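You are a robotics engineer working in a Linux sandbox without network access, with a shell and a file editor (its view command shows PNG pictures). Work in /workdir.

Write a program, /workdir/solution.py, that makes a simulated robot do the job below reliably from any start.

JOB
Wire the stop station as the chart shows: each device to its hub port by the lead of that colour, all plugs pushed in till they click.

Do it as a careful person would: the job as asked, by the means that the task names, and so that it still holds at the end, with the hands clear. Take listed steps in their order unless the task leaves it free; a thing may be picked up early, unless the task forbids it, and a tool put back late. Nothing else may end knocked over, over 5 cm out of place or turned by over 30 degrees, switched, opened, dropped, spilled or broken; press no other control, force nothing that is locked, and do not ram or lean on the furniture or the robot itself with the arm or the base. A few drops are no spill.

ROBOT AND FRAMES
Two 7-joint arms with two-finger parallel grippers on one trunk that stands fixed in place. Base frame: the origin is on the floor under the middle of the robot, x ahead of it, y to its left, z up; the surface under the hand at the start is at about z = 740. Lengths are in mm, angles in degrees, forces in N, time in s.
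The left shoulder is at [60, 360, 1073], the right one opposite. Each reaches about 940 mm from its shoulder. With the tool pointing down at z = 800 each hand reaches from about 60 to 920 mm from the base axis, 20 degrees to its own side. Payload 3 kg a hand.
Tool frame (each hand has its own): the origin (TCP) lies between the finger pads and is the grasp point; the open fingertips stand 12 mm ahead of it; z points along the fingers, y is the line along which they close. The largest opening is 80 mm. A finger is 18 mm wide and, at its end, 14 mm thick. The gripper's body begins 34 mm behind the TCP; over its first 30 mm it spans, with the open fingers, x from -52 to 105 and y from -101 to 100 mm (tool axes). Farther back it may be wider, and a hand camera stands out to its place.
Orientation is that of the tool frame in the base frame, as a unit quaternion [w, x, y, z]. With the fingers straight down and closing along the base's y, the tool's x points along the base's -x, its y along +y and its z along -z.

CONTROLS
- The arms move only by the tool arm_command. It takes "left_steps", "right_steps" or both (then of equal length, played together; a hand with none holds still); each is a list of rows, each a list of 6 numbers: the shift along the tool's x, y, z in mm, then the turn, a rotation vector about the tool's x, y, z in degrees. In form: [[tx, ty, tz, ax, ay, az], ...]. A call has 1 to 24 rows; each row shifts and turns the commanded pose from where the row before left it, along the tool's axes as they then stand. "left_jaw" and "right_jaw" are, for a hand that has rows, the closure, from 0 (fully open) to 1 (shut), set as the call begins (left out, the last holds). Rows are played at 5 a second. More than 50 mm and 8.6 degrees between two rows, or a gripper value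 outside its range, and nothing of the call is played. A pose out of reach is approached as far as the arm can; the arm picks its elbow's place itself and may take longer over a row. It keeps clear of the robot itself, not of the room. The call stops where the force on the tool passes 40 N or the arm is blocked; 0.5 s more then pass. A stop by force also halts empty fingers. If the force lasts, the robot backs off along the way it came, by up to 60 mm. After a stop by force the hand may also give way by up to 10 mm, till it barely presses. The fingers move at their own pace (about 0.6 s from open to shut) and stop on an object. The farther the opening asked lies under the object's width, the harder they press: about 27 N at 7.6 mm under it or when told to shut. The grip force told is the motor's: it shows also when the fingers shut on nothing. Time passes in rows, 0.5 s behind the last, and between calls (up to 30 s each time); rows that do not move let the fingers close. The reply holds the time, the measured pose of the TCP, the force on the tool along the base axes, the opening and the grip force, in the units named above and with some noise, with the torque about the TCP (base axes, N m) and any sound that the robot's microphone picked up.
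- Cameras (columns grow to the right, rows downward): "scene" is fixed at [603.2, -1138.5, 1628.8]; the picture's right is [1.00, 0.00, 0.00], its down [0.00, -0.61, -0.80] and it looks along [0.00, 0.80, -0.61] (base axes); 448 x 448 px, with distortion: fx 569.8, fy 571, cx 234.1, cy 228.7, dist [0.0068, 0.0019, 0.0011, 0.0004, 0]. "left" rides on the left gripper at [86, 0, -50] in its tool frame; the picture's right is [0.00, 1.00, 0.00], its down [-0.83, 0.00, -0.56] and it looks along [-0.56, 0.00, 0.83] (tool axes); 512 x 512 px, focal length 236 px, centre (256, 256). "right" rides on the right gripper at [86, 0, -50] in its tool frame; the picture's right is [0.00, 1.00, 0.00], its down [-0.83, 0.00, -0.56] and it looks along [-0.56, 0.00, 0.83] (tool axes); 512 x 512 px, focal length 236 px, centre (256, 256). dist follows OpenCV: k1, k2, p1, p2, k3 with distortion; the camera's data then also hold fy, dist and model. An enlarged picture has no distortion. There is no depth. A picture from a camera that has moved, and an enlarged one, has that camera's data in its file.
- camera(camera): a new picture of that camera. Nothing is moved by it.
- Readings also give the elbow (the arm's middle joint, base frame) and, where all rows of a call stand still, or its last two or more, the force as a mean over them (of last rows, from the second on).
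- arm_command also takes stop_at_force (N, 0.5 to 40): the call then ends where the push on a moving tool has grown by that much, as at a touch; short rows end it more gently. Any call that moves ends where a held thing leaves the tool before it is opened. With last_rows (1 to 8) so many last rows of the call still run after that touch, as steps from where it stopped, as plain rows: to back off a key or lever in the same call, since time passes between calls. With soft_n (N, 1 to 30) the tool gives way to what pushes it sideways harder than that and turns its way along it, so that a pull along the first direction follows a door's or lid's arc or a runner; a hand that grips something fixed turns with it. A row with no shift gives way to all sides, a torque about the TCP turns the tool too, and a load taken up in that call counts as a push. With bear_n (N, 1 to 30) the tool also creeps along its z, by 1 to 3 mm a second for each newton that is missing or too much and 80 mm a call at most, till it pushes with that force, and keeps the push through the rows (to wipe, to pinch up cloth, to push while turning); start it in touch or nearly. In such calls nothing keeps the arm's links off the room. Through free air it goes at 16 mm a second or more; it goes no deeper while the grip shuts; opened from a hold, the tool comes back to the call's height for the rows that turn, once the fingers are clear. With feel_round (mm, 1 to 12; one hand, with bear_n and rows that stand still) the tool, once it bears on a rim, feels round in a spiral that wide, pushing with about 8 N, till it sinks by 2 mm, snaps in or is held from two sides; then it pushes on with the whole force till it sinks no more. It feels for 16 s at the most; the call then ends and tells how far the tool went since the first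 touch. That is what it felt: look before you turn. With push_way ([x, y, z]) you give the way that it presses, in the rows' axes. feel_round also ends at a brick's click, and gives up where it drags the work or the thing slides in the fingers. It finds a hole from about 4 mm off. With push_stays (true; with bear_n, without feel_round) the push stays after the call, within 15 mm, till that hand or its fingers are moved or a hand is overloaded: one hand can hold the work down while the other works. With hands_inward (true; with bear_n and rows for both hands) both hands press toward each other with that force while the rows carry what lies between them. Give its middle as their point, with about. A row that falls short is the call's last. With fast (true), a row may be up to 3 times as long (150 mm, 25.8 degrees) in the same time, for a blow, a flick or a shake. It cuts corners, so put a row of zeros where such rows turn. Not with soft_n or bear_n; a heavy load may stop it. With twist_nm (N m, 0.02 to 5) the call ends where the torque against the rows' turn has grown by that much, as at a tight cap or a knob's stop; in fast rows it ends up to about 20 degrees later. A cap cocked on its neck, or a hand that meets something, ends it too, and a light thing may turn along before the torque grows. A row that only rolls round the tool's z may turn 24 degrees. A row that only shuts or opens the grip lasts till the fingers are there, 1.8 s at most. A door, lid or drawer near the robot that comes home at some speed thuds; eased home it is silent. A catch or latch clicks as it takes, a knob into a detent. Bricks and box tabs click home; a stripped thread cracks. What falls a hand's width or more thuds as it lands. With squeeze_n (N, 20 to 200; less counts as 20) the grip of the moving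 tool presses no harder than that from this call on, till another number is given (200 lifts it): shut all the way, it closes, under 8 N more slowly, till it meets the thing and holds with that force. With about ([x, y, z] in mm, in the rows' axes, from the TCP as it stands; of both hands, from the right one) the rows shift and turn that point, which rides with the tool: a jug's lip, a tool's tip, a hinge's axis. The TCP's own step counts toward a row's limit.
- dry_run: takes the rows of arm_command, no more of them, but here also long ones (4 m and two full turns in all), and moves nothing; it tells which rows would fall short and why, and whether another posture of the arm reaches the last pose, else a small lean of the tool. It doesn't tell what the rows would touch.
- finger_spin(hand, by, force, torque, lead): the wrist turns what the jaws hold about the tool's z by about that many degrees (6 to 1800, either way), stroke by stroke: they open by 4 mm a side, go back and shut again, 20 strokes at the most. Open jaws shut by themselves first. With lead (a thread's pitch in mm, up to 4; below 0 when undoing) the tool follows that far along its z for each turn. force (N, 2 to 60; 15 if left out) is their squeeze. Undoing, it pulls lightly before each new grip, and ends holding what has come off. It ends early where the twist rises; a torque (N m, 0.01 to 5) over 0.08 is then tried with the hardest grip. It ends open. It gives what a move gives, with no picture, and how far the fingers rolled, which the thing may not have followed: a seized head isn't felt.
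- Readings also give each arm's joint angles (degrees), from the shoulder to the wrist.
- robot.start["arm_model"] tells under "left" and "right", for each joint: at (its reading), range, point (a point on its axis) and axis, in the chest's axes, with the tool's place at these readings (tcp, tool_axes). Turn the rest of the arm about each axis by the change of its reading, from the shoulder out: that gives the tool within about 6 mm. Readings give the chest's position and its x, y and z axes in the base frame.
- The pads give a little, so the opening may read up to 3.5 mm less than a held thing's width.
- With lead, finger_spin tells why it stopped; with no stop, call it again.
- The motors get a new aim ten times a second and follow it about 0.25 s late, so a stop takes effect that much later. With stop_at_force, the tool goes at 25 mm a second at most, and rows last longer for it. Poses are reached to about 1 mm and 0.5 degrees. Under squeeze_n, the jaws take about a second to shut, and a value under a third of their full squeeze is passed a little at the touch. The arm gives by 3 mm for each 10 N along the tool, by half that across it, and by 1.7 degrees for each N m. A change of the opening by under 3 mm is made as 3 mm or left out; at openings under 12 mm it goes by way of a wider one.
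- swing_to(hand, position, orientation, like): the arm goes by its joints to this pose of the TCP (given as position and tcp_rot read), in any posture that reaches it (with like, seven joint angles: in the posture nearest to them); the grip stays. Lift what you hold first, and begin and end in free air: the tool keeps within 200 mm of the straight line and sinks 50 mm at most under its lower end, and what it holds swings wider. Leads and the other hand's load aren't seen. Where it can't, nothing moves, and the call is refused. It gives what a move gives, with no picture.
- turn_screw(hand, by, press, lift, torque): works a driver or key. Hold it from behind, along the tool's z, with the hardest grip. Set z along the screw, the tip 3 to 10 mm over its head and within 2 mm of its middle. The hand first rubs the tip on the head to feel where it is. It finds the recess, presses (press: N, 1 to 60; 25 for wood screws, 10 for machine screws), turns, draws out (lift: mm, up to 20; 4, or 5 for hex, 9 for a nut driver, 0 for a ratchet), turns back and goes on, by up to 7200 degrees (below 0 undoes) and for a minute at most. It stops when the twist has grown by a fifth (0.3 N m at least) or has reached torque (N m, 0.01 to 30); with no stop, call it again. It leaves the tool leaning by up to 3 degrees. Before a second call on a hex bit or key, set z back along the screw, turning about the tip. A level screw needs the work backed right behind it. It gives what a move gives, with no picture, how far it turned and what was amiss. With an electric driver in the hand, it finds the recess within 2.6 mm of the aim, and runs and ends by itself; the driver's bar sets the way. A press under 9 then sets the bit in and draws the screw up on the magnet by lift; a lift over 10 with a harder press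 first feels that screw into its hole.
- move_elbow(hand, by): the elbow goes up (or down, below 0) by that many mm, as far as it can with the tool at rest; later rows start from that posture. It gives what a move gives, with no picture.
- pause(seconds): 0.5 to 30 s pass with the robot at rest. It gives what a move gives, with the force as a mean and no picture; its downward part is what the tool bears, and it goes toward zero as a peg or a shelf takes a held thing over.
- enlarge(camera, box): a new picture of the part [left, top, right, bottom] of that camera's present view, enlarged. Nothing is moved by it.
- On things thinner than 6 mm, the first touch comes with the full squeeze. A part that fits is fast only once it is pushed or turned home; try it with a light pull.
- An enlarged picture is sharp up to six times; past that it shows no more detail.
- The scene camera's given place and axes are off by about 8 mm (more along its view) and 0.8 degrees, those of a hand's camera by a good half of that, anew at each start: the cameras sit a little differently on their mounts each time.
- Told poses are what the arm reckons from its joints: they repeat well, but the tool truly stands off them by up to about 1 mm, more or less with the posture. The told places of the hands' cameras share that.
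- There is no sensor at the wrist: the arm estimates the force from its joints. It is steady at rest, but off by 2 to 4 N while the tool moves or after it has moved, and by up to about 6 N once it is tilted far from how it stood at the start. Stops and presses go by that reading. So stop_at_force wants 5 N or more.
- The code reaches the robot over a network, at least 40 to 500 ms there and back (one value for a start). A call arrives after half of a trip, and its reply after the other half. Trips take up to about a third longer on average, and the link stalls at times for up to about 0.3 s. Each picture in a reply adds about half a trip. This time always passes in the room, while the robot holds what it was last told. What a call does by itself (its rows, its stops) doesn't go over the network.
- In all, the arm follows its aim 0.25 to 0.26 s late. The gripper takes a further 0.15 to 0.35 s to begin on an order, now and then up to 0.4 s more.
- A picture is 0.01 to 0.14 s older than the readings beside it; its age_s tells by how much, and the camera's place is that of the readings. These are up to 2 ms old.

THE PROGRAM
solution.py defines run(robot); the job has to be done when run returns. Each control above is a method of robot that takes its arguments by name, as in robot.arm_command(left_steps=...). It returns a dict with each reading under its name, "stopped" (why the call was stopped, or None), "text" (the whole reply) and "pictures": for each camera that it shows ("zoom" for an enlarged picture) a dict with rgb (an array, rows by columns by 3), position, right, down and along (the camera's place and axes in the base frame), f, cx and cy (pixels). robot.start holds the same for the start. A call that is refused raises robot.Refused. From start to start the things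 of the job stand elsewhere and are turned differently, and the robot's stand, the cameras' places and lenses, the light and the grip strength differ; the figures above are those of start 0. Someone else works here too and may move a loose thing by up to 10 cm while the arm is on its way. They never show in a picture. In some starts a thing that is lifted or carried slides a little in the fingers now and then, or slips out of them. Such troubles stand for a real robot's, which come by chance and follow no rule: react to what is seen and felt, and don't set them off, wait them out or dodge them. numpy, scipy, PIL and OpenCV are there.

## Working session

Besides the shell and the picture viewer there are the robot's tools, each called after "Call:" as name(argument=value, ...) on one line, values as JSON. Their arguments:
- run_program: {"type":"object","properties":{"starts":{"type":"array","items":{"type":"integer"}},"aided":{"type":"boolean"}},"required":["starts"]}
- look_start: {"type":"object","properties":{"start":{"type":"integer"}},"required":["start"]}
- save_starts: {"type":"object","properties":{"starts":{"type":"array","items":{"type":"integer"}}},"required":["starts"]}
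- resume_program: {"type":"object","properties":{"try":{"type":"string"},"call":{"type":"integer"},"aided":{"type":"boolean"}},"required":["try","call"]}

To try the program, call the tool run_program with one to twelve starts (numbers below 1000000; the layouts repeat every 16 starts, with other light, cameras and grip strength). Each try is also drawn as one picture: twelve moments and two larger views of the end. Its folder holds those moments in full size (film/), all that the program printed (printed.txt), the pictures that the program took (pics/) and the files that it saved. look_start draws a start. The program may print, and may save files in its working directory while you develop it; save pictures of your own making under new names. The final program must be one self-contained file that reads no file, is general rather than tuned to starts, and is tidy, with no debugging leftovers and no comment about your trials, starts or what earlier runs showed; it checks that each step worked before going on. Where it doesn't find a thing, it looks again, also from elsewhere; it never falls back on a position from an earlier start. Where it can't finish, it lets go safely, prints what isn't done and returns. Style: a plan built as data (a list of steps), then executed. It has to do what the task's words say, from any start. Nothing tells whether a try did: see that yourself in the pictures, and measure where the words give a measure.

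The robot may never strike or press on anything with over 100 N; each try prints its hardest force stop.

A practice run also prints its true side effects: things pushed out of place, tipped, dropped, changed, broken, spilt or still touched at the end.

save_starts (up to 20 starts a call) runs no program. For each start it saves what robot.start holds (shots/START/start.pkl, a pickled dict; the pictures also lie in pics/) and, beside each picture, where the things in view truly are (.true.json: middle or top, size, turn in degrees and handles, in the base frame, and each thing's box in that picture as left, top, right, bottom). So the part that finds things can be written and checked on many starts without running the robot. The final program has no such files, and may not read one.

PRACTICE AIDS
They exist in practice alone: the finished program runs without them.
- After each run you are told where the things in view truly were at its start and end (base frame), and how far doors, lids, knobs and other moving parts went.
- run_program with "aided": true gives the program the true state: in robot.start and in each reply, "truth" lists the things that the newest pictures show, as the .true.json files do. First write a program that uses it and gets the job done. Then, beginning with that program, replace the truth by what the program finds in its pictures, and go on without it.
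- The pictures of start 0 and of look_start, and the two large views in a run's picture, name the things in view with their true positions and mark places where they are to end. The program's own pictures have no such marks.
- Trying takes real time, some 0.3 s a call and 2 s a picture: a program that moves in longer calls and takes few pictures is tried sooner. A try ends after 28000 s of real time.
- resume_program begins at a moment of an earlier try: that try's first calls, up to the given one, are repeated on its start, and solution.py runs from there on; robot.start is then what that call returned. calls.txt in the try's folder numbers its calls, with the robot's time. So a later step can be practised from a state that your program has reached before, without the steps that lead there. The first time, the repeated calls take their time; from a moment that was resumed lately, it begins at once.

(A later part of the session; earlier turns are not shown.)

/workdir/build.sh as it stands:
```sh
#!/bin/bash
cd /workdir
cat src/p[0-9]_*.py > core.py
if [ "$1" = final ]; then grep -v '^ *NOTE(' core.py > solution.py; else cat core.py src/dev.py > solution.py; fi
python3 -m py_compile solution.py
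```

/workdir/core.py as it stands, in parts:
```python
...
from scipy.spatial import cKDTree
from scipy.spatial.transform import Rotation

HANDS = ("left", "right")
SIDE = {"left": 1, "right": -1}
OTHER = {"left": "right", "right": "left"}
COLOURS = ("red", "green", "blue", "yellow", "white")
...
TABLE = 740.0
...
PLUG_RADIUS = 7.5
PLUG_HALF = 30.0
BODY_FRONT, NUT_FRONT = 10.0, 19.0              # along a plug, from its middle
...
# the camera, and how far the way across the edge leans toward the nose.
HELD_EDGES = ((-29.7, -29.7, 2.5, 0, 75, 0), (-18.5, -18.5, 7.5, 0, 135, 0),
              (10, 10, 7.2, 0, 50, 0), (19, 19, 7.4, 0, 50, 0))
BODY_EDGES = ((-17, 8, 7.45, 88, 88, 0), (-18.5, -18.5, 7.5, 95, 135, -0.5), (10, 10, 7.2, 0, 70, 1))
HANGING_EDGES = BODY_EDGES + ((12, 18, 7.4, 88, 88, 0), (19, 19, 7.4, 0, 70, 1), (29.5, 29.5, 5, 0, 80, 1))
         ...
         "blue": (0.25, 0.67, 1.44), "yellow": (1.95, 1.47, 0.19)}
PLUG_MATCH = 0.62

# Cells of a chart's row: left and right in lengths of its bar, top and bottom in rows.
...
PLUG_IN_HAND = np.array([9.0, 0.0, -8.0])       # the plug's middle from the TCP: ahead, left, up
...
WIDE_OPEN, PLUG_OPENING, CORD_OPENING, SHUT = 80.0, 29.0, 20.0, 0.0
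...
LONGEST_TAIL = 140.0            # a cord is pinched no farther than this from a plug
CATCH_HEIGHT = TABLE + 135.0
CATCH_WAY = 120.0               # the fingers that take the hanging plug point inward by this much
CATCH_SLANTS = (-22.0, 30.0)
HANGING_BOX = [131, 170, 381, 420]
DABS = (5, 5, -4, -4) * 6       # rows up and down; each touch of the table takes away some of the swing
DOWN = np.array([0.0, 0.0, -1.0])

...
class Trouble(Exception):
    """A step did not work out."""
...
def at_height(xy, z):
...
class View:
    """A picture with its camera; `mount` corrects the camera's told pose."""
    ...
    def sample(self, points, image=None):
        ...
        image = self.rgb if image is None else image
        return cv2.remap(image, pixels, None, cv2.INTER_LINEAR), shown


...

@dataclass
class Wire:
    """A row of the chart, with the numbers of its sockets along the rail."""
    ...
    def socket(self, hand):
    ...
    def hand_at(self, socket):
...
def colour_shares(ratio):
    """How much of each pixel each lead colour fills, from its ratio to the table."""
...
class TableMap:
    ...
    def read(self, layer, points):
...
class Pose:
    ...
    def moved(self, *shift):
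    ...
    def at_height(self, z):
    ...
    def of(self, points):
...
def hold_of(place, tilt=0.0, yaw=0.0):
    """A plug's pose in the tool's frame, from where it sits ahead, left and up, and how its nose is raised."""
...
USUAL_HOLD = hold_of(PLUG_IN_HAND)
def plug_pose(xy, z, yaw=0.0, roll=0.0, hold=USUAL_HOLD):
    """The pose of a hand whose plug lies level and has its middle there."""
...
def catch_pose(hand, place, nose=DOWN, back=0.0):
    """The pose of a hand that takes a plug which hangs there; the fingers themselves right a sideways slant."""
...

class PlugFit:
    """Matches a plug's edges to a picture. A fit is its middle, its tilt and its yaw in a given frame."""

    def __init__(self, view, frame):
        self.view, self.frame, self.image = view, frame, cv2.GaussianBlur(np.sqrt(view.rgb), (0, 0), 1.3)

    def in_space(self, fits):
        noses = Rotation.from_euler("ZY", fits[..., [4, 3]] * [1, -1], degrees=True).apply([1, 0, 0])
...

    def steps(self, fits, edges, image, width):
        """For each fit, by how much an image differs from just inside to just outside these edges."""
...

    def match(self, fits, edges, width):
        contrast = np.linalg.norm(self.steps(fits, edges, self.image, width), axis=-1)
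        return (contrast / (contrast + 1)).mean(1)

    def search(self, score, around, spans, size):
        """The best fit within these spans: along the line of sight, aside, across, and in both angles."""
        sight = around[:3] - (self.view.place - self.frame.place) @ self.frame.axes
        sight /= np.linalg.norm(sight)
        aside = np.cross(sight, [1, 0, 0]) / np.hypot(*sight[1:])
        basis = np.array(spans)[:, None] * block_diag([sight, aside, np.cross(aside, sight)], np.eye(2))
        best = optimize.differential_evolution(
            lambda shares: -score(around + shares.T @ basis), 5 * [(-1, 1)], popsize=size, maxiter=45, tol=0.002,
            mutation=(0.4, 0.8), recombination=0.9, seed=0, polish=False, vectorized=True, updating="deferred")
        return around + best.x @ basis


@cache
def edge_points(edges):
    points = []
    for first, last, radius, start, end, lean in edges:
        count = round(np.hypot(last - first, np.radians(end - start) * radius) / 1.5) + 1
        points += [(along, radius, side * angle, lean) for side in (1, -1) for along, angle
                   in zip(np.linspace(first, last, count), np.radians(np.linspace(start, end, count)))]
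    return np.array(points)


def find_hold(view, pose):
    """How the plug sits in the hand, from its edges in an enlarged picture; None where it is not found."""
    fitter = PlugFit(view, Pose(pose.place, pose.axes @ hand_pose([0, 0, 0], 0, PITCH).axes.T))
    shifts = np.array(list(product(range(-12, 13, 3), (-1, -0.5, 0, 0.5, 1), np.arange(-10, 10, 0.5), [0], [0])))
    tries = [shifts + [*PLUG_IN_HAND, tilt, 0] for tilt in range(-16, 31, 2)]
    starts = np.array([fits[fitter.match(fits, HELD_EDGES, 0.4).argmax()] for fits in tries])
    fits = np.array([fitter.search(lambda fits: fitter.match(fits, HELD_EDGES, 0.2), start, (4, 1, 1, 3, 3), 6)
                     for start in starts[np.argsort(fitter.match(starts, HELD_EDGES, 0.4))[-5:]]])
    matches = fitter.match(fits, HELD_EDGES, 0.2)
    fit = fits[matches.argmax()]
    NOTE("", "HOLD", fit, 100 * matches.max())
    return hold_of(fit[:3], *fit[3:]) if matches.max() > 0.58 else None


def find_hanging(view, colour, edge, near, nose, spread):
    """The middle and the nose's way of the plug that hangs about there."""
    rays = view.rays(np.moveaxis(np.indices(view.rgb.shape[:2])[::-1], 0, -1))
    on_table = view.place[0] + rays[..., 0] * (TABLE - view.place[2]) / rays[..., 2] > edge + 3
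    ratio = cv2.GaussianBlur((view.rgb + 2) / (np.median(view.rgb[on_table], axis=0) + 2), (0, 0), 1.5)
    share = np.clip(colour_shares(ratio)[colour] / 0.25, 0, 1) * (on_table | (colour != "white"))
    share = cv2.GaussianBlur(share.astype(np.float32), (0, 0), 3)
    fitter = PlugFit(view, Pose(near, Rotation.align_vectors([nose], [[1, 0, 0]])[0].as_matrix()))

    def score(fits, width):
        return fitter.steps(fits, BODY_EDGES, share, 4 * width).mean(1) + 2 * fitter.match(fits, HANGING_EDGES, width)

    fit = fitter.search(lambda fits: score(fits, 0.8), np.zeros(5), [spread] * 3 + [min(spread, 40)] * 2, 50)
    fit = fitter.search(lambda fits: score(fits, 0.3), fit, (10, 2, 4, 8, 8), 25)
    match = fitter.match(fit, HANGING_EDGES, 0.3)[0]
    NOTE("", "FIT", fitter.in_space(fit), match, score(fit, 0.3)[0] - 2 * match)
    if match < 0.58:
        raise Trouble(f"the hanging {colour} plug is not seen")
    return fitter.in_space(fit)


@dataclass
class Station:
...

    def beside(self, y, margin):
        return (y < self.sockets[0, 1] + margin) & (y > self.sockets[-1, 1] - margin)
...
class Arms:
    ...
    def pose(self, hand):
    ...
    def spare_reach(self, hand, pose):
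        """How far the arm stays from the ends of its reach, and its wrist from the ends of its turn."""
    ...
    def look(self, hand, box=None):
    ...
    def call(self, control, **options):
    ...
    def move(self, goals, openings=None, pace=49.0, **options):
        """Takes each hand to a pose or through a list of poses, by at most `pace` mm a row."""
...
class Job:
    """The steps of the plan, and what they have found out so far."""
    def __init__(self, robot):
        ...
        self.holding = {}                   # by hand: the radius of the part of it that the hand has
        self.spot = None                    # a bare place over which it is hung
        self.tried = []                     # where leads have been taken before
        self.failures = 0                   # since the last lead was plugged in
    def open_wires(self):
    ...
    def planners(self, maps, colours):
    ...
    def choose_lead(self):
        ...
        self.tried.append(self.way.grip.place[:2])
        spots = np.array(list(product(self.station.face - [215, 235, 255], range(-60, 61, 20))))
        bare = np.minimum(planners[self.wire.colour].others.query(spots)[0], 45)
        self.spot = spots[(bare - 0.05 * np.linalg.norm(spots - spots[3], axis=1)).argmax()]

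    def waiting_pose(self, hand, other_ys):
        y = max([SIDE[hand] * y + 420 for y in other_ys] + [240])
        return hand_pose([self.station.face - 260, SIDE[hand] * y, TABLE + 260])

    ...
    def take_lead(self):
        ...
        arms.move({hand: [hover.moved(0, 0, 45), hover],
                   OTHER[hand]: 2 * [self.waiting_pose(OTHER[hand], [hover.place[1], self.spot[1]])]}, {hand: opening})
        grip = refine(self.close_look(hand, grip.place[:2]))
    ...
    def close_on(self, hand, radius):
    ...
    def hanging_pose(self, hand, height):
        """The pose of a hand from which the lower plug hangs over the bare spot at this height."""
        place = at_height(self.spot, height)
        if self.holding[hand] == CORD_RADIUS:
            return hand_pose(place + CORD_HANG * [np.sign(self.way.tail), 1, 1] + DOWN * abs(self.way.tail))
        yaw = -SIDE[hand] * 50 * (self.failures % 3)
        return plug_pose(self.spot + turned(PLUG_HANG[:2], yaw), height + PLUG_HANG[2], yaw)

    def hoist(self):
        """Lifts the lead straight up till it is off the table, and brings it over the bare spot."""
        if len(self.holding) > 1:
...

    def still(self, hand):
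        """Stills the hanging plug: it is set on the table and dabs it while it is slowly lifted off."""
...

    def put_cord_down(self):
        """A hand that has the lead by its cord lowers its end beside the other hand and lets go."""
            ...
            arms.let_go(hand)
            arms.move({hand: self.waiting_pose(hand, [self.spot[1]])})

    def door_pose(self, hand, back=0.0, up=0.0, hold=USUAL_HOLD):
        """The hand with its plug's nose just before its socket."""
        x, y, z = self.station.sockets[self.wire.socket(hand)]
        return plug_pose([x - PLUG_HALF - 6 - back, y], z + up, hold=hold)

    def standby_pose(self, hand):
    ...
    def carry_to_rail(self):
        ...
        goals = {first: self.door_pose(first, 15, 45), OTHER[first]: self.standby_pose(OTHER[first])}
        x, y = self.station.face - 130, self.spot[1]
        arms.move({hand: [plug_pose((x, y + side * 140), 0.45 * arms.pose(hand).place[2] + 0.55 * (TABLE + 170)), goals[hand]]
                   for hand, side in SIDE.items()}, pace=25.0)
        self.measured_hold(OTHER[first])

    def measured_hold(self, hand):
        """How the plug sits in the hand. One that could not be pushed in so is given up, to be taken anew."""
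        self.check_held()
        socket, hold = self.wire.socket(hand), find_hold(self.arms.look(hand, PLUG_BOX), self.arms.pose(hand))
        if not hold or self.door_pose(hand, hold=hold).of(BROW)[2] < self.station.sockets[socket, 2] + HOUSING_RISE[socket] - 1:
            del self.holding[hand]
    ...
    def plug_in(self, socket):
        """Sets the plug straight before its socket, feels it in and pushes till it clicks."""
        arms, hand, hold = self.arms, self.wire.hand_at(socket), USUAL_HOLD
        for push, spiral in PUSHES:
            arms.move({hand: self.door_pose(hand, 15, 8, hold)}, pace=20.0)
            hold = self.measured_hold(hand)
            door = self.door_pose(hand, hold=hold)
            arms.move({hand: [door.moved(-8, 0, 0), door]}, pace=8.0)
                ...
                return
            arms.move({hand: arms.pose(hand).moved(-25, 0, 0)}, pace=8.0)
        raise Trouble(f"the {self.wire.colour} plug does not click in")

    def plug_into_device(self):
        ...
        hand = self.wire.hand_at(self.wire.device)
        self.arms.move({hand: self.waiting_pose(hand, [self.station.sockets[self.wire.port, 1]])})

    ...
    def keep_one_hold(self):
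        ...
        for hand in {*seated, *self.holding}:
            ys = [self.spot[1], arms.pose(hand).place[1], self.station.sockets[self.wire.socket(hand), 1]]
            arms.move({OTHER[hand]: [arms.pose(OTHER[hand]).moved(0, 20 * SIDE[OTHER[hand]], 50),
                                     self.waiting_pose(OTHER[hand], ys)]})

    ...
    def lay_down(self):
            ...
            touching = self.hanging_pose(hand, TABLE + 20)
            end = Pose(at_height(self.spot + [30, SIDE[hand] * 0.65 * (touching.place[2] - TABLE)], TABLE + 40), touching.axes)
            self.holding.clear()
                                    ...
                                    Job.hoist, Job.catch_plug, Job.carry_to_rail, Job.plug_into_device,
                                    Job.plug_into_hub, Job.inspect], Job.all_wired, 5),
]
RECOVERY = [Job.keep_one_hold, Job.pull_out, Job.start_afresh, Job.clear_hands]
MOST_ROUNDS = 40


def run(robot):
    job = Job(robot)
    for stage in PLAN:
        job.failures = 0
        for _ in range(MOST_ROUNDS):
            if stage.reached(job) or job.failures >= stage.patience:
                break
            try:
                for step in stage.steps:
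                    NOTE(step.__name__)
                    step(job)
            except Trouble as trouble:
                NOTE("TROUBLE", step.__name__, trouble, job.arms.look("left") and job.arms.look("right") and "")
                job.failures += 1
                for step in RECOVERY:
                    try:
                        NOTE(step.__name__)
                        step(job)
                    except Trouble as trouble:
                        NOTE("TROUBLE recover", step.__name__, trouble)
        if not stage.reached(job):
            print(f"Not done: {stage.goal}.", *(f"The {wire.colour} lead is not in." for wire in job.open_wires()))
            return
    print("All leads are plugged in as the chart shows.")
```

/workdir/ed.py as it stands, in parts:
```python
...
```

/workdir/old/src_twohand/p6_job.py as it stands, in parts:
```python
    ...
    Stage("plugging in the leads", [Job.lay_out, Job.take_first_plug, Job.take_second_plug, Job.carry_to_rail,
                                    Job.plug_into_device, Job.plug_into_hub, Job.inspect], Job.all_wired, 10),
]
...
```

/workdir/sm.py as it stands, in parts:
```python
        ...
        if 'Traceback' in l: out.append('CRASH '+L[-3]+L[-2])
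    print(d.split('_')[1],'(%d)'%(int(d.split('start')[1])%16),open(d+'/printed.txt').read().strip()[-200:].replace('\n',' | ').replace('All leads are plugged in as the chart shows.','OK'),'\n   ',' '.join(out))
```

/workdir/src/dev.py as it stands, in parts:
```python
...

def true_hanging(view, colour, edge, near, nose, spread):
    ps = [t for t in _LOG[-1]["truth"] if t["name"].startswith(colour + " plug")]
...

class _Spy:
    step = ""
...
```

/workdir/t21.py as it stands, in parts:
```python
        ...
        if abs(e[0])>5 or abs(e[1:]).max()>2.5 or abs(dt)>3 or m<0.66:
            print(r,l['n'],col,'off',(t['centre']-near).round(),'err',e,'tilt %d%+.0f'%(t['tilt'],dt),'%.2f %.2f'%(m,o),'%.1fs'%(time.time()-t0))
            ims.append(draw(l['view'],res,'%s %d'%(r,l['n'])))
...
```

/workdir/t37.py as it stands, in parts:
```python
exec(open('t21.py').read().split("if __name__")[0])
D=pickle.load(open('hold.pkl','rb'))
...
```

```bash
cd /workdir && B="(-29.7,-29.7,2.5,0,75,0),(-18.5,-18.5,7.5,0,160,0),(10,10,7.2,0,50,0),(19,19,7.4,0,50,0)"; (for p in "dict(K=.3,L=.008)" "dict(K=.5,L=.013)" "dict(K=.5,E=($B,(-29.7,-29.7,3.5,0,100,0)))" "dict(K=.5,E=($B,(-19,-19,4.7,0,90,0)))" ; do P="$p" python3 t37.py h1.py; done) > o1.txt & (for p in "dict(K=.5,E=($B,(-19,-19,6.5,0,150,0)))" "dict(K=.5,E=($B,(-29.7,-29.7,3.5,0,100,0),(-19,-19,6.5,0,150,0)))" "dict(K=.5,E=((-29.7,-29.7,2.5,0,100,0),(-18.5,-18.5,7.5,0,160,0),(10,10,7.2,0,65,0),(19,19,7.4,0,65,0)))" "dict(K=.5,E=($B,(-17,8,7.45,80,80,0)))"; do P="$p" python3 t37.py h1.py; done) > o2.txt; wait; cat o1.txt o2.txt | sed 's/(-29.7, -29.7, 2.5, 0, 75, 0), (-18.5, -18.5, 7.5, 0, 160, 0), (10, 10, 7.2, 0, 50, 0), (19, 19, 7.4, 0, 50, 0)/B/'
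```

```text
{'K': 0.3, 'L': 0.008} >6: 8 >3: 13 >2: 31 [-0.4 -0.   0.   0.3  0.1 86.4] [0.8 0.5 0.6 1.  0.6 2.5] min m 78.0 0.3s
{'K': 0.5, 'L': 0.013} >6: 5 >3: 11 >2: 26 [-0.5 -0.   0.   0.3  0.  80.2] [0.7 0.5 0.6 1.  0.6 3.3] min m 70.0 0.3s
{'K': 0.5, 'E': (B, (-29.7, -29.7, 3.5, 0, 100, 0))} >6: 3 >3: 17 >2: 43 [-0.5 -0.   0.1  0.7 -0.  75.3] [0.8 0.5 0.7 1.2 0.7 2.9] min m 67.0 0.4s
{'K': 0.5, 'E': (B, (-19, -19, 4.7, 0, 90, 0))} >6: 2 >3: 8 >2: 25 [-0.8 -0.   0.2  0.1  0.  72.4] [0.8 0.5 0.7 1.1 0.7 2.5] min m 65.0 0.4s
{'K': 0.5, 'E': (B, (-19, -19, 6.5, 0, 150, 0))} >6: 12 >3: 16 >2: 29 [-0.5 -0.  -0.   0.3 -0.  72.9] [0.9 0.5 0.6 0.8 0.6 2.8] min m 65.0 0.5s
{'K': 0.5, 'E': (B, (-29.7, -29.7, 3.5, 0, 100, 0), (-19, -19, 6.5, 0, 150, 0))} >6: 8 >3: 21 >2: 46 [-0.6 -0.   0.1  0.7 -0.1 70. ] [0.9 0.5 0.7 1.2 0.7 2.8] min m 64.0 0.6s
{'K': 0.5, 'E': ((-29.7, -29.7, 2.5, 0, 100, 0), (-18.5, -18.5, 7.5, 0, 160, 0), (10, 10, 7.2, 0, 65, 0), (19, 19, 7.4, 0, 65, 0))} >6: 4 >3: 9 >2: 19 [-0.5  0.   0.   0.3  0.1 79.2] [0.7 0.5 0.6 0.9 0.6 3.1] min m 69.0 0.4s
{'K': 0.5, 'E': (B, (-17, 8, 7.45, 80, 80, 0))} >6: 14 >3: 21 >2: 26 [-0.5 -0.  -0.   0.1 -0.  80.7] [1.3 0.6 0.7 1.  0.6 3.5] min m 65.0 0.6s
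```

```bash
cd /workdir && B="(-29.7,-29.7,2.5,0,100,0),(-18.5,-18.5,7.5,0,160,0),(10,10,7.2,0,65,0),(19,19,7.4,0,65,0)"; (for p in "dict(K=.5,L=.012,E=($B,(-19,-19,4.7,0,90,0)))" "dict(K=.5,L=.012,E=($B,(-19,-19,4.4,0,90,0)))"; do P="$p" python3 t37.py h1.py v; done) > o1.txt & (for p in "dict(K=.5,L=.012,E=($B,(-19,-19,5,0,90,0)))" "dict(K=.5,L=.012,E=($B,(-29,-20,3.9,95,95,0)))" ; do P="$p" python3 t37.py h1.py; done) > o2.txt; wait; cat o1.txt o2.txt | sed 's/(-29.7, -29.7, 2.5, 0, 100, 0), (-18.5, -18.5, 7.5, 0, 160, 0), (10, 10, 7.2, 0, 65, 0), (19, 19, 7.4, 0, 65, 0)/B/'
```

```text
028.32 390 green true [ 8.3 -0.   4.7] fit [ 11.1  -0.   -4.6 -10.7  -0.3] err [  2.8   0.   -9.3 -11.8  -0.3  59.1]
029.41 617 yellow true [16.8  0.5 -8.3] fit [12.2  0.7 -7.9 -0.1 -1.1] err [-4.7  0.1  0.5 -0.8 -1.1 73.1]
029.43 137 red true [ 8.7  0.  -7.3] fit [ 9.3  0.1 -3.5 -9.6 -4.7] err [  0.6   0.1   3.8 -54.6  -4.7  63.2]
029.45 161 blue true [  8.1   0.6 -11.2] fit [  7.1  -0.3  -9.5 -13.   -0.2] err [-1.  -0.9  1.7  4.6 -0.2 70.3]
029.46 219 blue true [10.4  0.  -9.3] fit [ 6.7  0.3 -7.8  2.8 -1.2] err [-3.7  0.2  1.5  3.8 -1.2 72.9]
029.46 314 white true [ 18.2   0.3 -11.2] fit [ 13.5   0.   -3.8 -10.4  -0.2] err [-4.7 -0.3  7.4 -5.  -0.2 67.2]
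029.46 340 white true [10.4 -0.3 -9. ] fit [ 7.9  0.2 -8.   4.  -1.1] err [-2.5  0.6  1.   3.9 -1.1 73.9]
029.46 399 white true [12.8 -0.3 -8.9] fit [12.   0.2 -7.9  2.3 -1.7] err [-0.8  0.5  1.   3.5 -1.7 73.1]
{'K': 0.5, 'L': 0.012, 'E': (B, (-19, -19, 4.7, 0, 90, 0))} >6: 2 >3: 8 >2: 19 [-0.9  0.   0.2  0.   0.  72.3] [0.9 0.5 0.8 1.  0.6 2.5] min m 64.0 0.5s
028.32 390 green true [ 8.3 -0.   4.7] fit [  8.4   0.7  -4.7 -11.8   0.4] err [  0.1   0.7  -9.5 -12.9   0.4  59.5]
029.43 137 red true [ 8.7  0.  -7.3] fit [10.9 -0.9 -4.  -9.2 -3.5] err [  2.2  -0.9   3.3 -54.2  -3.5  62.1]
029.45 161 blue true [  8.1   0.6 -11.2] fit [  7.7  -0.3  -9.8 -12.2   0.3] err [-0.4 -0.9  1.4  5.4  0.3 70.5]
029.45 291 yellow true [ 8.5  0.  -9.7] fit [ 7.6 -0.2 -8.1  3.7  0.8] err [-0.9 -0.2  1.6  3.9  0.8 71.7]
029.46 314 white true [ 18.2   0.3 -11.2] fit [ 11.   -0.   -3.3 -10.9  -0.6] err [-7.2 -0.4  8.  -5.5 -0.6 69. ]
029.46 340 white true [10.4 -0.3 -9. ] fit [ 8.6  0.2 -8.3  4.7 -1.2] err [-1.8  0.5  0.7  4.7 -1.2 72.5]
{'K': 0.5, 'L': 0.012, 'E': (B, (-19, -19, 4.4, 0, 90, 0))} >6: 2 >3: 7 >2: 17 [-0.6  0.   0.1  0.1  0.1 71.1] [0.9 0.5 0.8 1.  0.5 2.4] min m 64.0 0.5s
{'K': 0.5, 'L': 0.012, 'E': (B, (-19, -19, 5, 0, 90, 0))} >6: 3 >3: 8 >2: 18 [-0.9  0.   0.1  0.1  0.  75.2] [0.8 0.5 0.6 0.9 0.6 2.8] min m 65.0 0.5s
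{'K': 0.5, 'L': 0.012, 'E': (B, (-29, -20, 3.9, 95, 95, 0))} >6: 4 >3: 12 >2: 21 [-0.6 -0.   0.   0.3  0.1 73.1] [0.8 0.5 0.6 1.  0.7 2.6] min m 65.0 0.5s
```

```bash
cd /workdir && python3 - <<'E'
from ed import *
cut('p4','class PlugFit:','    def in_space','''class PlugFit:
    """Matches a plug's edges to a picture. A fit is its shift, its tilt and its yaw from an expected pose."""

    def __init__(self, view, frame):
        self.view, self.frame, self.image = view, frame, cv2.GaussianBlur(np.sqrt(view.rgb), (0, 0), 1.3)

''')
cut('p4','    def match(self','@cache','''    def match(self, fits, edges, width):
        contrast = np.linalg.norm(self.steps(fits, edges, self.image, width), axis=-1)
        return (contrast / (contrast + 0.5)).mean(1)

    def search(self, score, spans, widths):
        """The best fit within these spans: of many tries, ever fewer are refined, with ever narrower edges."""
        sight = (self.frame.place - self.view.place) @ self.frame.axes
        aside = np.cross(sight, [1, 0, 0])
        ways = np.array([sight, aside, np.cross(aside, sight)])
        strides = np.diag([4.5, 0.8, 1.4, 4.5, 3.5]) @ block_diag(ways / np.linalg.norm(ways, axis=1)[:, None], np.eye(2))
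        fits, chance = (2 * qmc.Sobol(5, scramble=False).random_base2(15) - 1) * spans, np.random.default_rng(0)
        scores = np.concatenate([score(part, widths[0]) for part in np.split(fits, 16)])
        for width, kept in zip(widths, (150, 40, 10, 3)):
            fits = fits[np.argsort(-scores)[:kept]]
            for _ in range(3):
                shifts = chance.normal(0, width, (kept, 1600 // kept, 5)) @ strides
                tries = np.concatenate([fits[:, None], fits[:, None] + shifts], axis=1)
                rated = score(tries.reshape(-1, 5), width).reshape(kept, -1)
                fits, scores = tries[np.arange(kept), rated.argmax(1)], rated.max(1)
        return fits[scores.argmax()]


def oddness(fits, usual):
    """Grows slowly as fits lie farther from the expected pose than is usual."""
    return np.log1p((fits / usual) ** 2).sum(-1)


''')
cut('p4','def find_hold(','@dataclass\nclass Station','''def find_hold(view, pose):
    """How the plug sits in the hand, from its edges in an enlarged picture; None where it is not found."""
    fitter = PlugFit(view, Pose(pose.of(USUAL_HOLD.place), pose.axes @ USUAL_HOLD.axes))

    def score(fits, width):
        return fitter.match(fits, HELD_EDGES, width) - 0.012 * oddness(fits, (3, 1, 2, 5, 2))

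    fit = fitter.search(score, (12, 1, 10, 28, 0), (0.5, 0.3, 0.2, 0.2))
    match = fitter.match(fit, HELD_EDGES, 0.2)[0]
    NOTE("", "HOLD", fit + [*PLUG_IN_HAND, 0, 0], 100 * match)
    return hold_of(PLUG_IN_HAND + fit[:3], *fit[3:]) if match > 0.6 else None


def find_hanging(view, colour, edge, near, nose):
    """The middle and the nose's way of the plug that hangs about there; None where it is not found."""
    rays = view.rays(np.moveaxis(np.indices(view.rgb.shape[:2])[::-1], 0, -1))
    on_table = view.place[0] + rays[..., 0] * (TABLE - view.place[2]) / rays[..., 2] > edge + 3
    ratio = cv2.GaussianBlur((view.rgb + 2) / (np.median(view.rgb[on_table], axis=0) + 2), (0, 0), 1.5)
    if colour == "white":
        share = (0.09 - np.abs(ratio[..., 0] / ratio[..., 2] - WHITE_WARMTH)) / 0.04 * (ratio.min(-1) > 0.5) * on_table
    else:
        share = colour_shares(ratio)[colour] / 0.25
    share = cv2.GaussianBlur(np.clip(share, 0, 1).astype(np.float32), (0, 0), 3)
    fitter = PlugFit(view, Pose(near, Rotation.align_vectors([nose], [[1, 0, 0]])[0].as_matrix()))

    def score(fits, width):
        return (fitter.match(fits, HANGING_EDGES, width) + 0.4 * fitter.steps(fits, BODY_EDGES, share, 3 * width).mean(1)
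                - 0.02 * oddness(fits, (15, 25, 25, 12, 12)))

    fit = fitter.search(score, (45, 60, 60, 40, 40), (1.5, 0.8, 0.4, 0.25))
    NOTE("", "FIT", fitter.in_space(fit), 100 * score(fit, 0.25)[0], 100 * fitter.match(fit, HANGING_EDGES, 0.25)[0])
    return fitter.in_space(fit) if score(fit, 0.25)[0] > HANGING_MATCH else None


''')
sub('p0','''HELD_EDGES = ((-29.7, -29.7, 2.5, 0, 75, 0), (-18.5, -18.5, 7.5, 0, 135, 0),
              (10, 10, 7.2, 0, 50, 0), (19, 19, 7.4, 0, 50, 0))''','''HELD_EDGES = ((-29.7, -29.7, 2.5, 0, 100, 0), (-19, -19, 4.5, 0, 90, 0), (-18.5, -18.5, 7.5, 0, 160, 0),
              (10, 10, 7.2, 0, 65, 0), (19, 19, 7.4, 0, 65, 0))''',
'from scipy.spatial.transform import Rotation\n','from scipy.spatial.transform import Rotation\nfrom scipy.stats import qmc\n',
'PLUG_MATCH = 0.62\n','WHITE_WARMTH = 1.14             # the white lead\'s red over its blue\nPLUG_MATCH, HANGING_MATCH = 0.62, 0.75\n',
'cv2.remap(image, pixels, None, cv2.INTER_LINEAR)','cv2.remap(image, pixels, None, cv2.INTER_LINEAR, borderMode=cv2.BORDER_REPLICATE)')
E
./build.sh; grep -n "\.sample(" core.py; cat > t38.py <<'E'
exec(open('t21.py').read().split("if __name__")[0])
D=pickle.load(open(sys.argv[1],'rb'))
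E=[];T=[]
sel=[d for d in D if d['spread']>20 and (len(sys.argv)<3 or d['colour'] in sys.argv[2:])]
for d in sel:
    v=View(d['pic'],d['hand'],d['mount']); t=d['true']; t0=time.time()
    find_hanging(v,d['colour'],d['edge'],d['near'],d['nose']); T.append(time.time()-t0); res,s,m=last[0][2:5]
    e=(res[0]-t['centre'])@(d['pose'][1]@USUAL_HOLD.axes); dt=np.degrees(np.arccos(-res[1][2]))-t['tilt']
    if abs(e[0])>4 or abs(e[1:]).max()>3 or abs(dt)>4 or s<80:
        print(d['run'],d['n'],d['colour'],'off',(t['centre']-d['near']).round(),'err',e,'tilt %d%+.0f'%(t['tilt'],dt),'m %.0f s %.0f'%(m,s))
        ims.append(draw(v,res,'%s %d'%(d['run'],d['n'])))
    else: E.append([*e,dt,m,s])
print(len(E),len(sel),np.mean(E,0),np.std(E,0),np.min(E,0),'%.1fs'%np.mean(T)); sheet(ims,6)
neg=[]
for d in sel[::6]:
    v=View(d['pic'],d['hand'],d['mount'])
    find_hanging(v,d['colour'],d['edge'],d['near']+[0,0,0],d['nose']) if 0 else find_hanging(v,COLOURS[(COLOURS.index(d['colour'])+2)%5],d['edge'],d['near'],d['nose']); neg.append(round(last[0][3]))
print('wrong colour',neg)
E
echo "P={}" > h0.py; python3 t38.py hang.pkl > o1.txt & python3 t37.py h0.py v; wait; cat o1.txt
```

```text
189:            strip, shown = view.sample(grid)
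207:    patch, shown = view.sample(upright_grid(middle[0], ys, zs))
283:        rgb, shown = view.sample(at_height(grid, TABLE))
316:    rgb, shown = view.sample(grid)
347:    whole = [view for view in views if view.clear_of_fingers(grid).all() and view.sample(grid)[1].all()]
350:    paper = min(whole, key=lambda view: np.linalg.norm(view.place - middle)).sample(grid)[0].mean(-1)
469:        return view.sample(at_height(np.stack(np.meshgrid(socket[0] + xs, socket[1] + ys), -1), z))
484:        rgb, shown = view.sample(cells)
653:        return self.view.sample(edge - across, image)[0] - self.view.sample(edge + across, image)[0]
028.32 390 green true [ 8.3 -0.   4.7] fit [  6.3   0.2  -4.  -10.2  -0.6] err [ -2.    0.2  -8.7 -11.2  -0.6  59.3]
028.32 536 green true [-4.5 -0.4 -3.3] fit [  5.6  -0.1  -9.7 -13.    2.8] err [10.1  0.3 -6.5  1.8  2.8 66.5]
028.37 135 yellow true [11.2  0.8  1.8] fit [10.8 -0.8  0.4 -4.2 -4.3] err [-0.4 -1.7 -1.4 -4.2 -4.3 69.6]
029.43 137 red true [ 8.7  0.  -7.3] fit [ 9.8 -0.1 -3.6 -9.9 -5. ] err [  1.1  -0.1   3.7 -54.8  -5.   63.5]
029.45 161 blue true [  8.1   0.6 -11.2] fit [  7.6  -0.6  -9.6 -12.6  -0.8] err [-0.5 -1.2  1.6  5.  -0.8 71. ]
029.46 314 white true [ 18.2   0.3 -11.2] fit [  8.2   1.1  -8.7 -13.   -0.5] err [-10.    0.8   2.5  -7.6  -0.5  63.6]
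029.46 340 white true [10.4 -0.3 -9. ] fit [ 8.8  0.2 -8.4  4.7 -1.2] err [-1.6  0.5  0.6  4.6 -1.2 71.8]
{} >6: 3 >3: 10 >2: 20 [-0.6 -0.   0.1  0.1  0.1 71.3] [1.1 0.5 0.8 1.  0.7 2.4] min m 63.0 1.2s
029.40 47 blue off [ 1. 45.  8.] err [ 1.6  0.9 -4.2] tilt 10-1 m 84 s 108
029.40 64 blue off [  3. -29.   6.] err [3.1 0.  5.2] tilt 2+1 m 79 s 101
029.40 81 blue off [-21.   3.   3.] err [0.5 4.1 2.1] tilt 7+0 m 84 s 107
029.40 190 white off [-3.  8. -2.] err [ 3.7  1.2 -3.1] tilt 4+1 m 71 s 95
029.41 413 white off [-25.   0.  14.] err [14.1  0.7 -0.4] tilt 7+19 m 73 s 77
029.42 165 white off [-22.   3.  23.] err [ 0.1  0.  -0.3] tilt 36-0 m 75 s 75
029.42 182 white off [-16. -14.  23.] err [-0.4 -0.5  0.9] tilt 36-0 m 76 s 74
029.43 47 blue off [-29. -24.   8.] err [ 0.5 -4.9  0.1] tilt 5+1 m 82 s 106
029.46 47 blue off [-9. 31.  5.] err [ 0.7 -3.2  0.6] tilt 4+0 m 76 s 95
029.46 81 blue off [-31.  20.   6.] err [-4.2  0.5 -3.6] tilt 6-1 m 79 s 97
029.46 98 blue off [  9. -23.   4.] err [-0.2 -2.9  4. ] tilt 6-1 m 83 s 107
029.46 305 white off [-11.  -4.  17.] err [ 1.8 -0.1 -3.6] tilt 36-0 m 77 s 84
029.46 331 white off [-12.  -6.   8.] err [-0.9  0.4 -4.5] tilt 9-3 m 73 s 89
70 83 [ -0.7  -0.1   0.1  -0.3  80.  102.6] [1.2 0.8 1.2 1.1 3.2 5.7] [-3.8 -2.9 -2.9 -3.  70.6 81. ] 2.2s
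wrong colour [74, 79, 77, 73, 80, 81, 82, 76, 79, 73, 92, 67, 77, 77]
```

```bash
cd /workdir && python3 - <<'E'
from ed import *
sub('p0','PLUG_MATCH, HANGING_MATCH = 0.62, 0.75','PLUG_MATCH, HELD_MATCH, HANGING_MATCH = 0.62, 0.6, 0.7',
'''HANGING_BOX = [131, 170, 381, 420]
DABS = (5, 5, -4, -4) * 6       # rows up and down; each touch of the table takes away some of the swing
''','''HANGING_BOX = [126, 95, 386, 355]               # the part of a hand's picture that shows the plug before it
''',
'CATCH_HEIGHT = TABLE + 135.0\n','CATCH_BACK, CATCH_HEIGHT = 215.0, TABLE + 135.0         # where the plug hangs: back from the rail, and how high\n')
sub('p4','if match > 0.6 else','if match > HELD_MATCH else',
'def find_hold(view, pose):\n    """How the plug sits in the hand, from its edges in an enlarged picture; None where it is not found."""',
'def find_hold(view, pose, droop):\n    """How the plug sits in the hand, its nose lower by `droop` than it looks; None where it is not found."""',
'hold_of(PLUG_IN_HAND + fit[:3], *fit[3:])','hold_of(PLUG_IN_HAND + fit[:3], fit[3] - droop, fit[4])',
'''    def beside(self''','''    def hanging_place(self, height=CATCH_HEIGHT):
        return np.array([self.face - CATCH_BACK, 0, height])

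    def beside(self''')
sub('p6','''        self.spot = None                    # a bare place over which it is hung
''','',
'''        spots = np.array(list(product(self.station.face - [215, 235, 255], range(-60, 61, 20))))
        bare = np.minimum(planners[self.wire.colour].others.query(spots)[0], 45)
        self.spot = spots[(bare - 0.05 * np.linalg.norm(spots - spots[3], axis=1)).argmax()]
''','',
'''    def waiting_pose(self, hand, other_ys):
        y = max([SIDE[hand] * y + 420 for y in other_ys] + [240])
''','''    def waiting_pose(self, hand, *other_ys):
        """Where a hand is out of the way of the other one, which works at these places across the table."""
        y = max([SIDE[hand] * y + 420 for y in other_ys] + [240])
''',
'[hover.place[1], self.spot[1]])','hover.place[1], 0)',
'''the lower plug hangs over the bare spot at this height."""
        place = at_height(self.spot, height)
''','''the lower plug hangs at this height."""
        place = self.station.hanging_place(height)
''',
'plug_pose(self.spot + turned','plug_pose(place[:2] + turned',
'and brings it over the bare spot.','and brings it between the hands.',
'''            arms.move({hand: self.waiting_pose(hand, [self.spot[1]])})''','''            arms.move({hand: [arms.pose(hand).moved(0, 0, 80), self.waiting_pose(hand, 0)]}, pace=30.0)''',
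'''        x, y = self.station.face - 130, self.spot[1]
        arms.move({hand: [plug_pose((x, y + side * 140), 0.45 * arms.pose(hand).place[2] + 0.55 * (TABLE + 170)), goals[hand]]
                   for hand, side in SIDE.items()}, pace=25.0)
''','''        heights = {hand: 0.45 * arms.pose(hand).place[2] + 0.55 * (TABLE + 170) for hand in HANDS}
        arms.move({hand: [plug_pose((self.station.face - 130, side * 140), heights[hand]), goals[hand]]
                   for hand, side in SIDE.items()}, pace=25.0, stop_at_force=20)
''',
'self.waiting_pose(hand, [self.station.sockets[self.wire.port, 1]])','self.waiting_pose(hand, self.station.sockets[self.wire.port, 1])',
'ys = [self.spot[1], arms','ys = [0, arms',
'self.waiting_pose(OTHER[hand], ys)','self.waiting_pose(OTHER[hand], *ys)',
'end = Pose(at_height(self.spot + [30, SIDE[hand] * 0.65 * (touching.place[2] - TABLE)], TABLE + 40), touching.axes)',
'aside = SIDE[hand] * 0.65 * (touching.place[2] - TABLE)\n            end = Pose(self.station.hanging_place(TABLE + 40) + [30, aside, 0], touching.axes)',
'def measured_hold(self, hand):','def measured_hold(self, hand, droop=0.0):',
'self.arms.pose(hand))\n        if not hold','self.arms.pose(hand), droop)\n        if not hold',
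'''        arms, hand, hold = self.arms, self.wire.hand_at(socket), USUAL_HOLD
''','''        arms, hand, hold, droop = self.arms, self.wire.hand_at(socket), USUAL_HOLD, 0.0
''','hold = self.measured_hold(hand)\n','hold = self.measured_hold(hand, droop)\n',
'''            arms.move({hand: arms.pose(hand).moved(-25, 0, 0)}, pace=8.0)
        raise''','''            ahead, _, up = arms.pose(hand).place - door.place
            if ahead > 9:       # it has jammed askew, and the hand's rise tells by how much
                droop += np.degrees(up / PLUG_HALF)
            arms.move({hand: arms.pose(hand).moved(-25, 0, 0)}, pace=8.0)
        raise''',
'''        """The hand with its plug's nose just before its socket."""
        x, y, z = self.station.sockets[self.wire.socket(hand)]
        return plug_pose([x - PLUG_HALF - 6 - back, y], z + up, hold=hold)
''','''        """The hand with its plug's nose just before its socket, rolled toward its shoulder if that is far."""
        x, y, z = self.station.sockets[self.wire.socket(hand)]
        for roll in range(0, 29, 2):
            seated = plug_pose([x - NUT_FRONT, y], z, 0, -SIDE[hand] * roll, hold)
            if self.arms.spare_reach(hand, seated) > 18:
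                break
        return seated.moved(NUT_FRONT - PLUG_HALF - 6 - back, 0, up)
''','Job.all_wired, 5)','Job.all_wired, 10)')
cut('p6','    def still(self','    def put_cord_down','''    def plug_at_rest(self, hand, place, nose):
        """The hanging plug's middle and its nose's way, once it has stopped swinging."""
        last = None
        for _ in range(12):
            found = find_hanging(self.arms.look(hand, HANGING_BOX), self.wire.colour, self.station.edge, place, nose)
            if found and last and np.linalg.norm(found[0] - last[0]) < 3:
                return np.mean([found, last], axis=0)
            last = found
            self.arms.call("pause", seconds=1)
            self.check_held()
        raise Trouble(f"the hanging {self.wire.colour} plug is not seen at rest")

    def catch_plug(self):
        """Takes the hanging plug with the free hand, which looks at it from two places on its way."""
        if len(self.holding) > 1:
            return
        arms, (holder,) = self.arms, self.holding
        hand, place, nose = OTHER[holder], self.station.hanging_place(), DOWN
        arms.move({hand: catch_pose(hand, place, back=120)}, {hand: WIDE_OPEN})
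        arms.call("pause", seconds=7)
        for back in (60, 45):
            arms.move({hand: catch_pose(hand, place, nose, back)}, pace=15.0)
            place, nose = self.plug_at_rest(hand, place, nose)
        arms.move({hand: catch_pose(hand, place, nose)}, pace=12.0)
        self.close_on(hand, PLUG_RADIUS)

''')
cut('p6','RECOVERY = [',None,'''RECOVERY = [Job.keep_one_hold, Job.pull_out, Job.start_afresh, Job.clear_hands]
GIVING_UP = [Job.lay_down, Job.clear_hands]
MOST_ROUNDS = 40


def attempt(job, steps):
    """Goes through the steps till one fails, and tells whether all of them worked."""
    try:
        for step in steps:
            NOTE(step.__name__)
            step(job)
    except Trouble as trouble:
        NOTE("TROUBLE", step.__name__, trouble, job.arms.look("left") and job.arms.look("right") and "")
        print(f"Trouble: {trouble}.")
        return False
    return True


def run(robot):
    job = Job(robot)
    for stage in PLAN:
        job.failures = 0
        for _ in range(MOST_ROUNDS):
            if stage.reached(job) or job.failures >= stage.patience:
                break
            if not attempt(job, stage.steps):
                job.failures += 1
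                for step in RECOVERY:
                    attempt(job, [step])
        if not stage.reached(job):
            for step in GIVING_UP:
                attempt(job, [step])
            print(f"Not done: {stage.goal}.", *(f"The {wire.colour} lead is not in." for wire in job.open_wires()))
            return
    print("All leads are plugged in as the chart shows.")
''')
cut('dev','def true_hanging','class _Spy','''_find_hanging = find_hanging


def find_hanging(view, colour, edge, near, nose):
    found = _find_hanging(view, colour, edge, near, nose)
    ps = [t for t in _LOG[-1]["truth"] or [] if t["name"].startswith(colour + " plug")]
    if ps:
        t = min(ps, key=lambda t: np.linalg.norm(t["centre"] - near))
        _LOG[-1]["hang"] = dict(colour=colour, near=near, nose=nose, spread=60, true=t, fit=found)
        NOTE("", "HANG", view.hand, colour, np.array(t["centre"]) - near, t["tilt"], "err", found and found[0] - t["centre"], found and round(np.degrees(np.arccos(-found[1][2])) - t["tilt"]))
    return found


''')
E
grep -n "spot" src/*.py; ./build.sh; python3 -m pyflakes core.py | grep -v NOTE; sed -i "s/open(d+'\/printed.txt').read().strip()\[-200:\]/open(d+'\/printed.txt').read().strip().split('\\\\n')[-1][-200:]/" sm.py
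```

```text
src/p2_chart.py:101:        spots = np.stack(np.meshgrid(np.arange(*box[:2], 0.003), np.arange(*box[2:], 0.012)), -1)
src/p2_chart.py:102:        return [cv2.remap(grey, cv2.perspectiveTransform(spots + [0, row], mapping).astype(np.float32), None,
python3.13: No module named pyflakes
```

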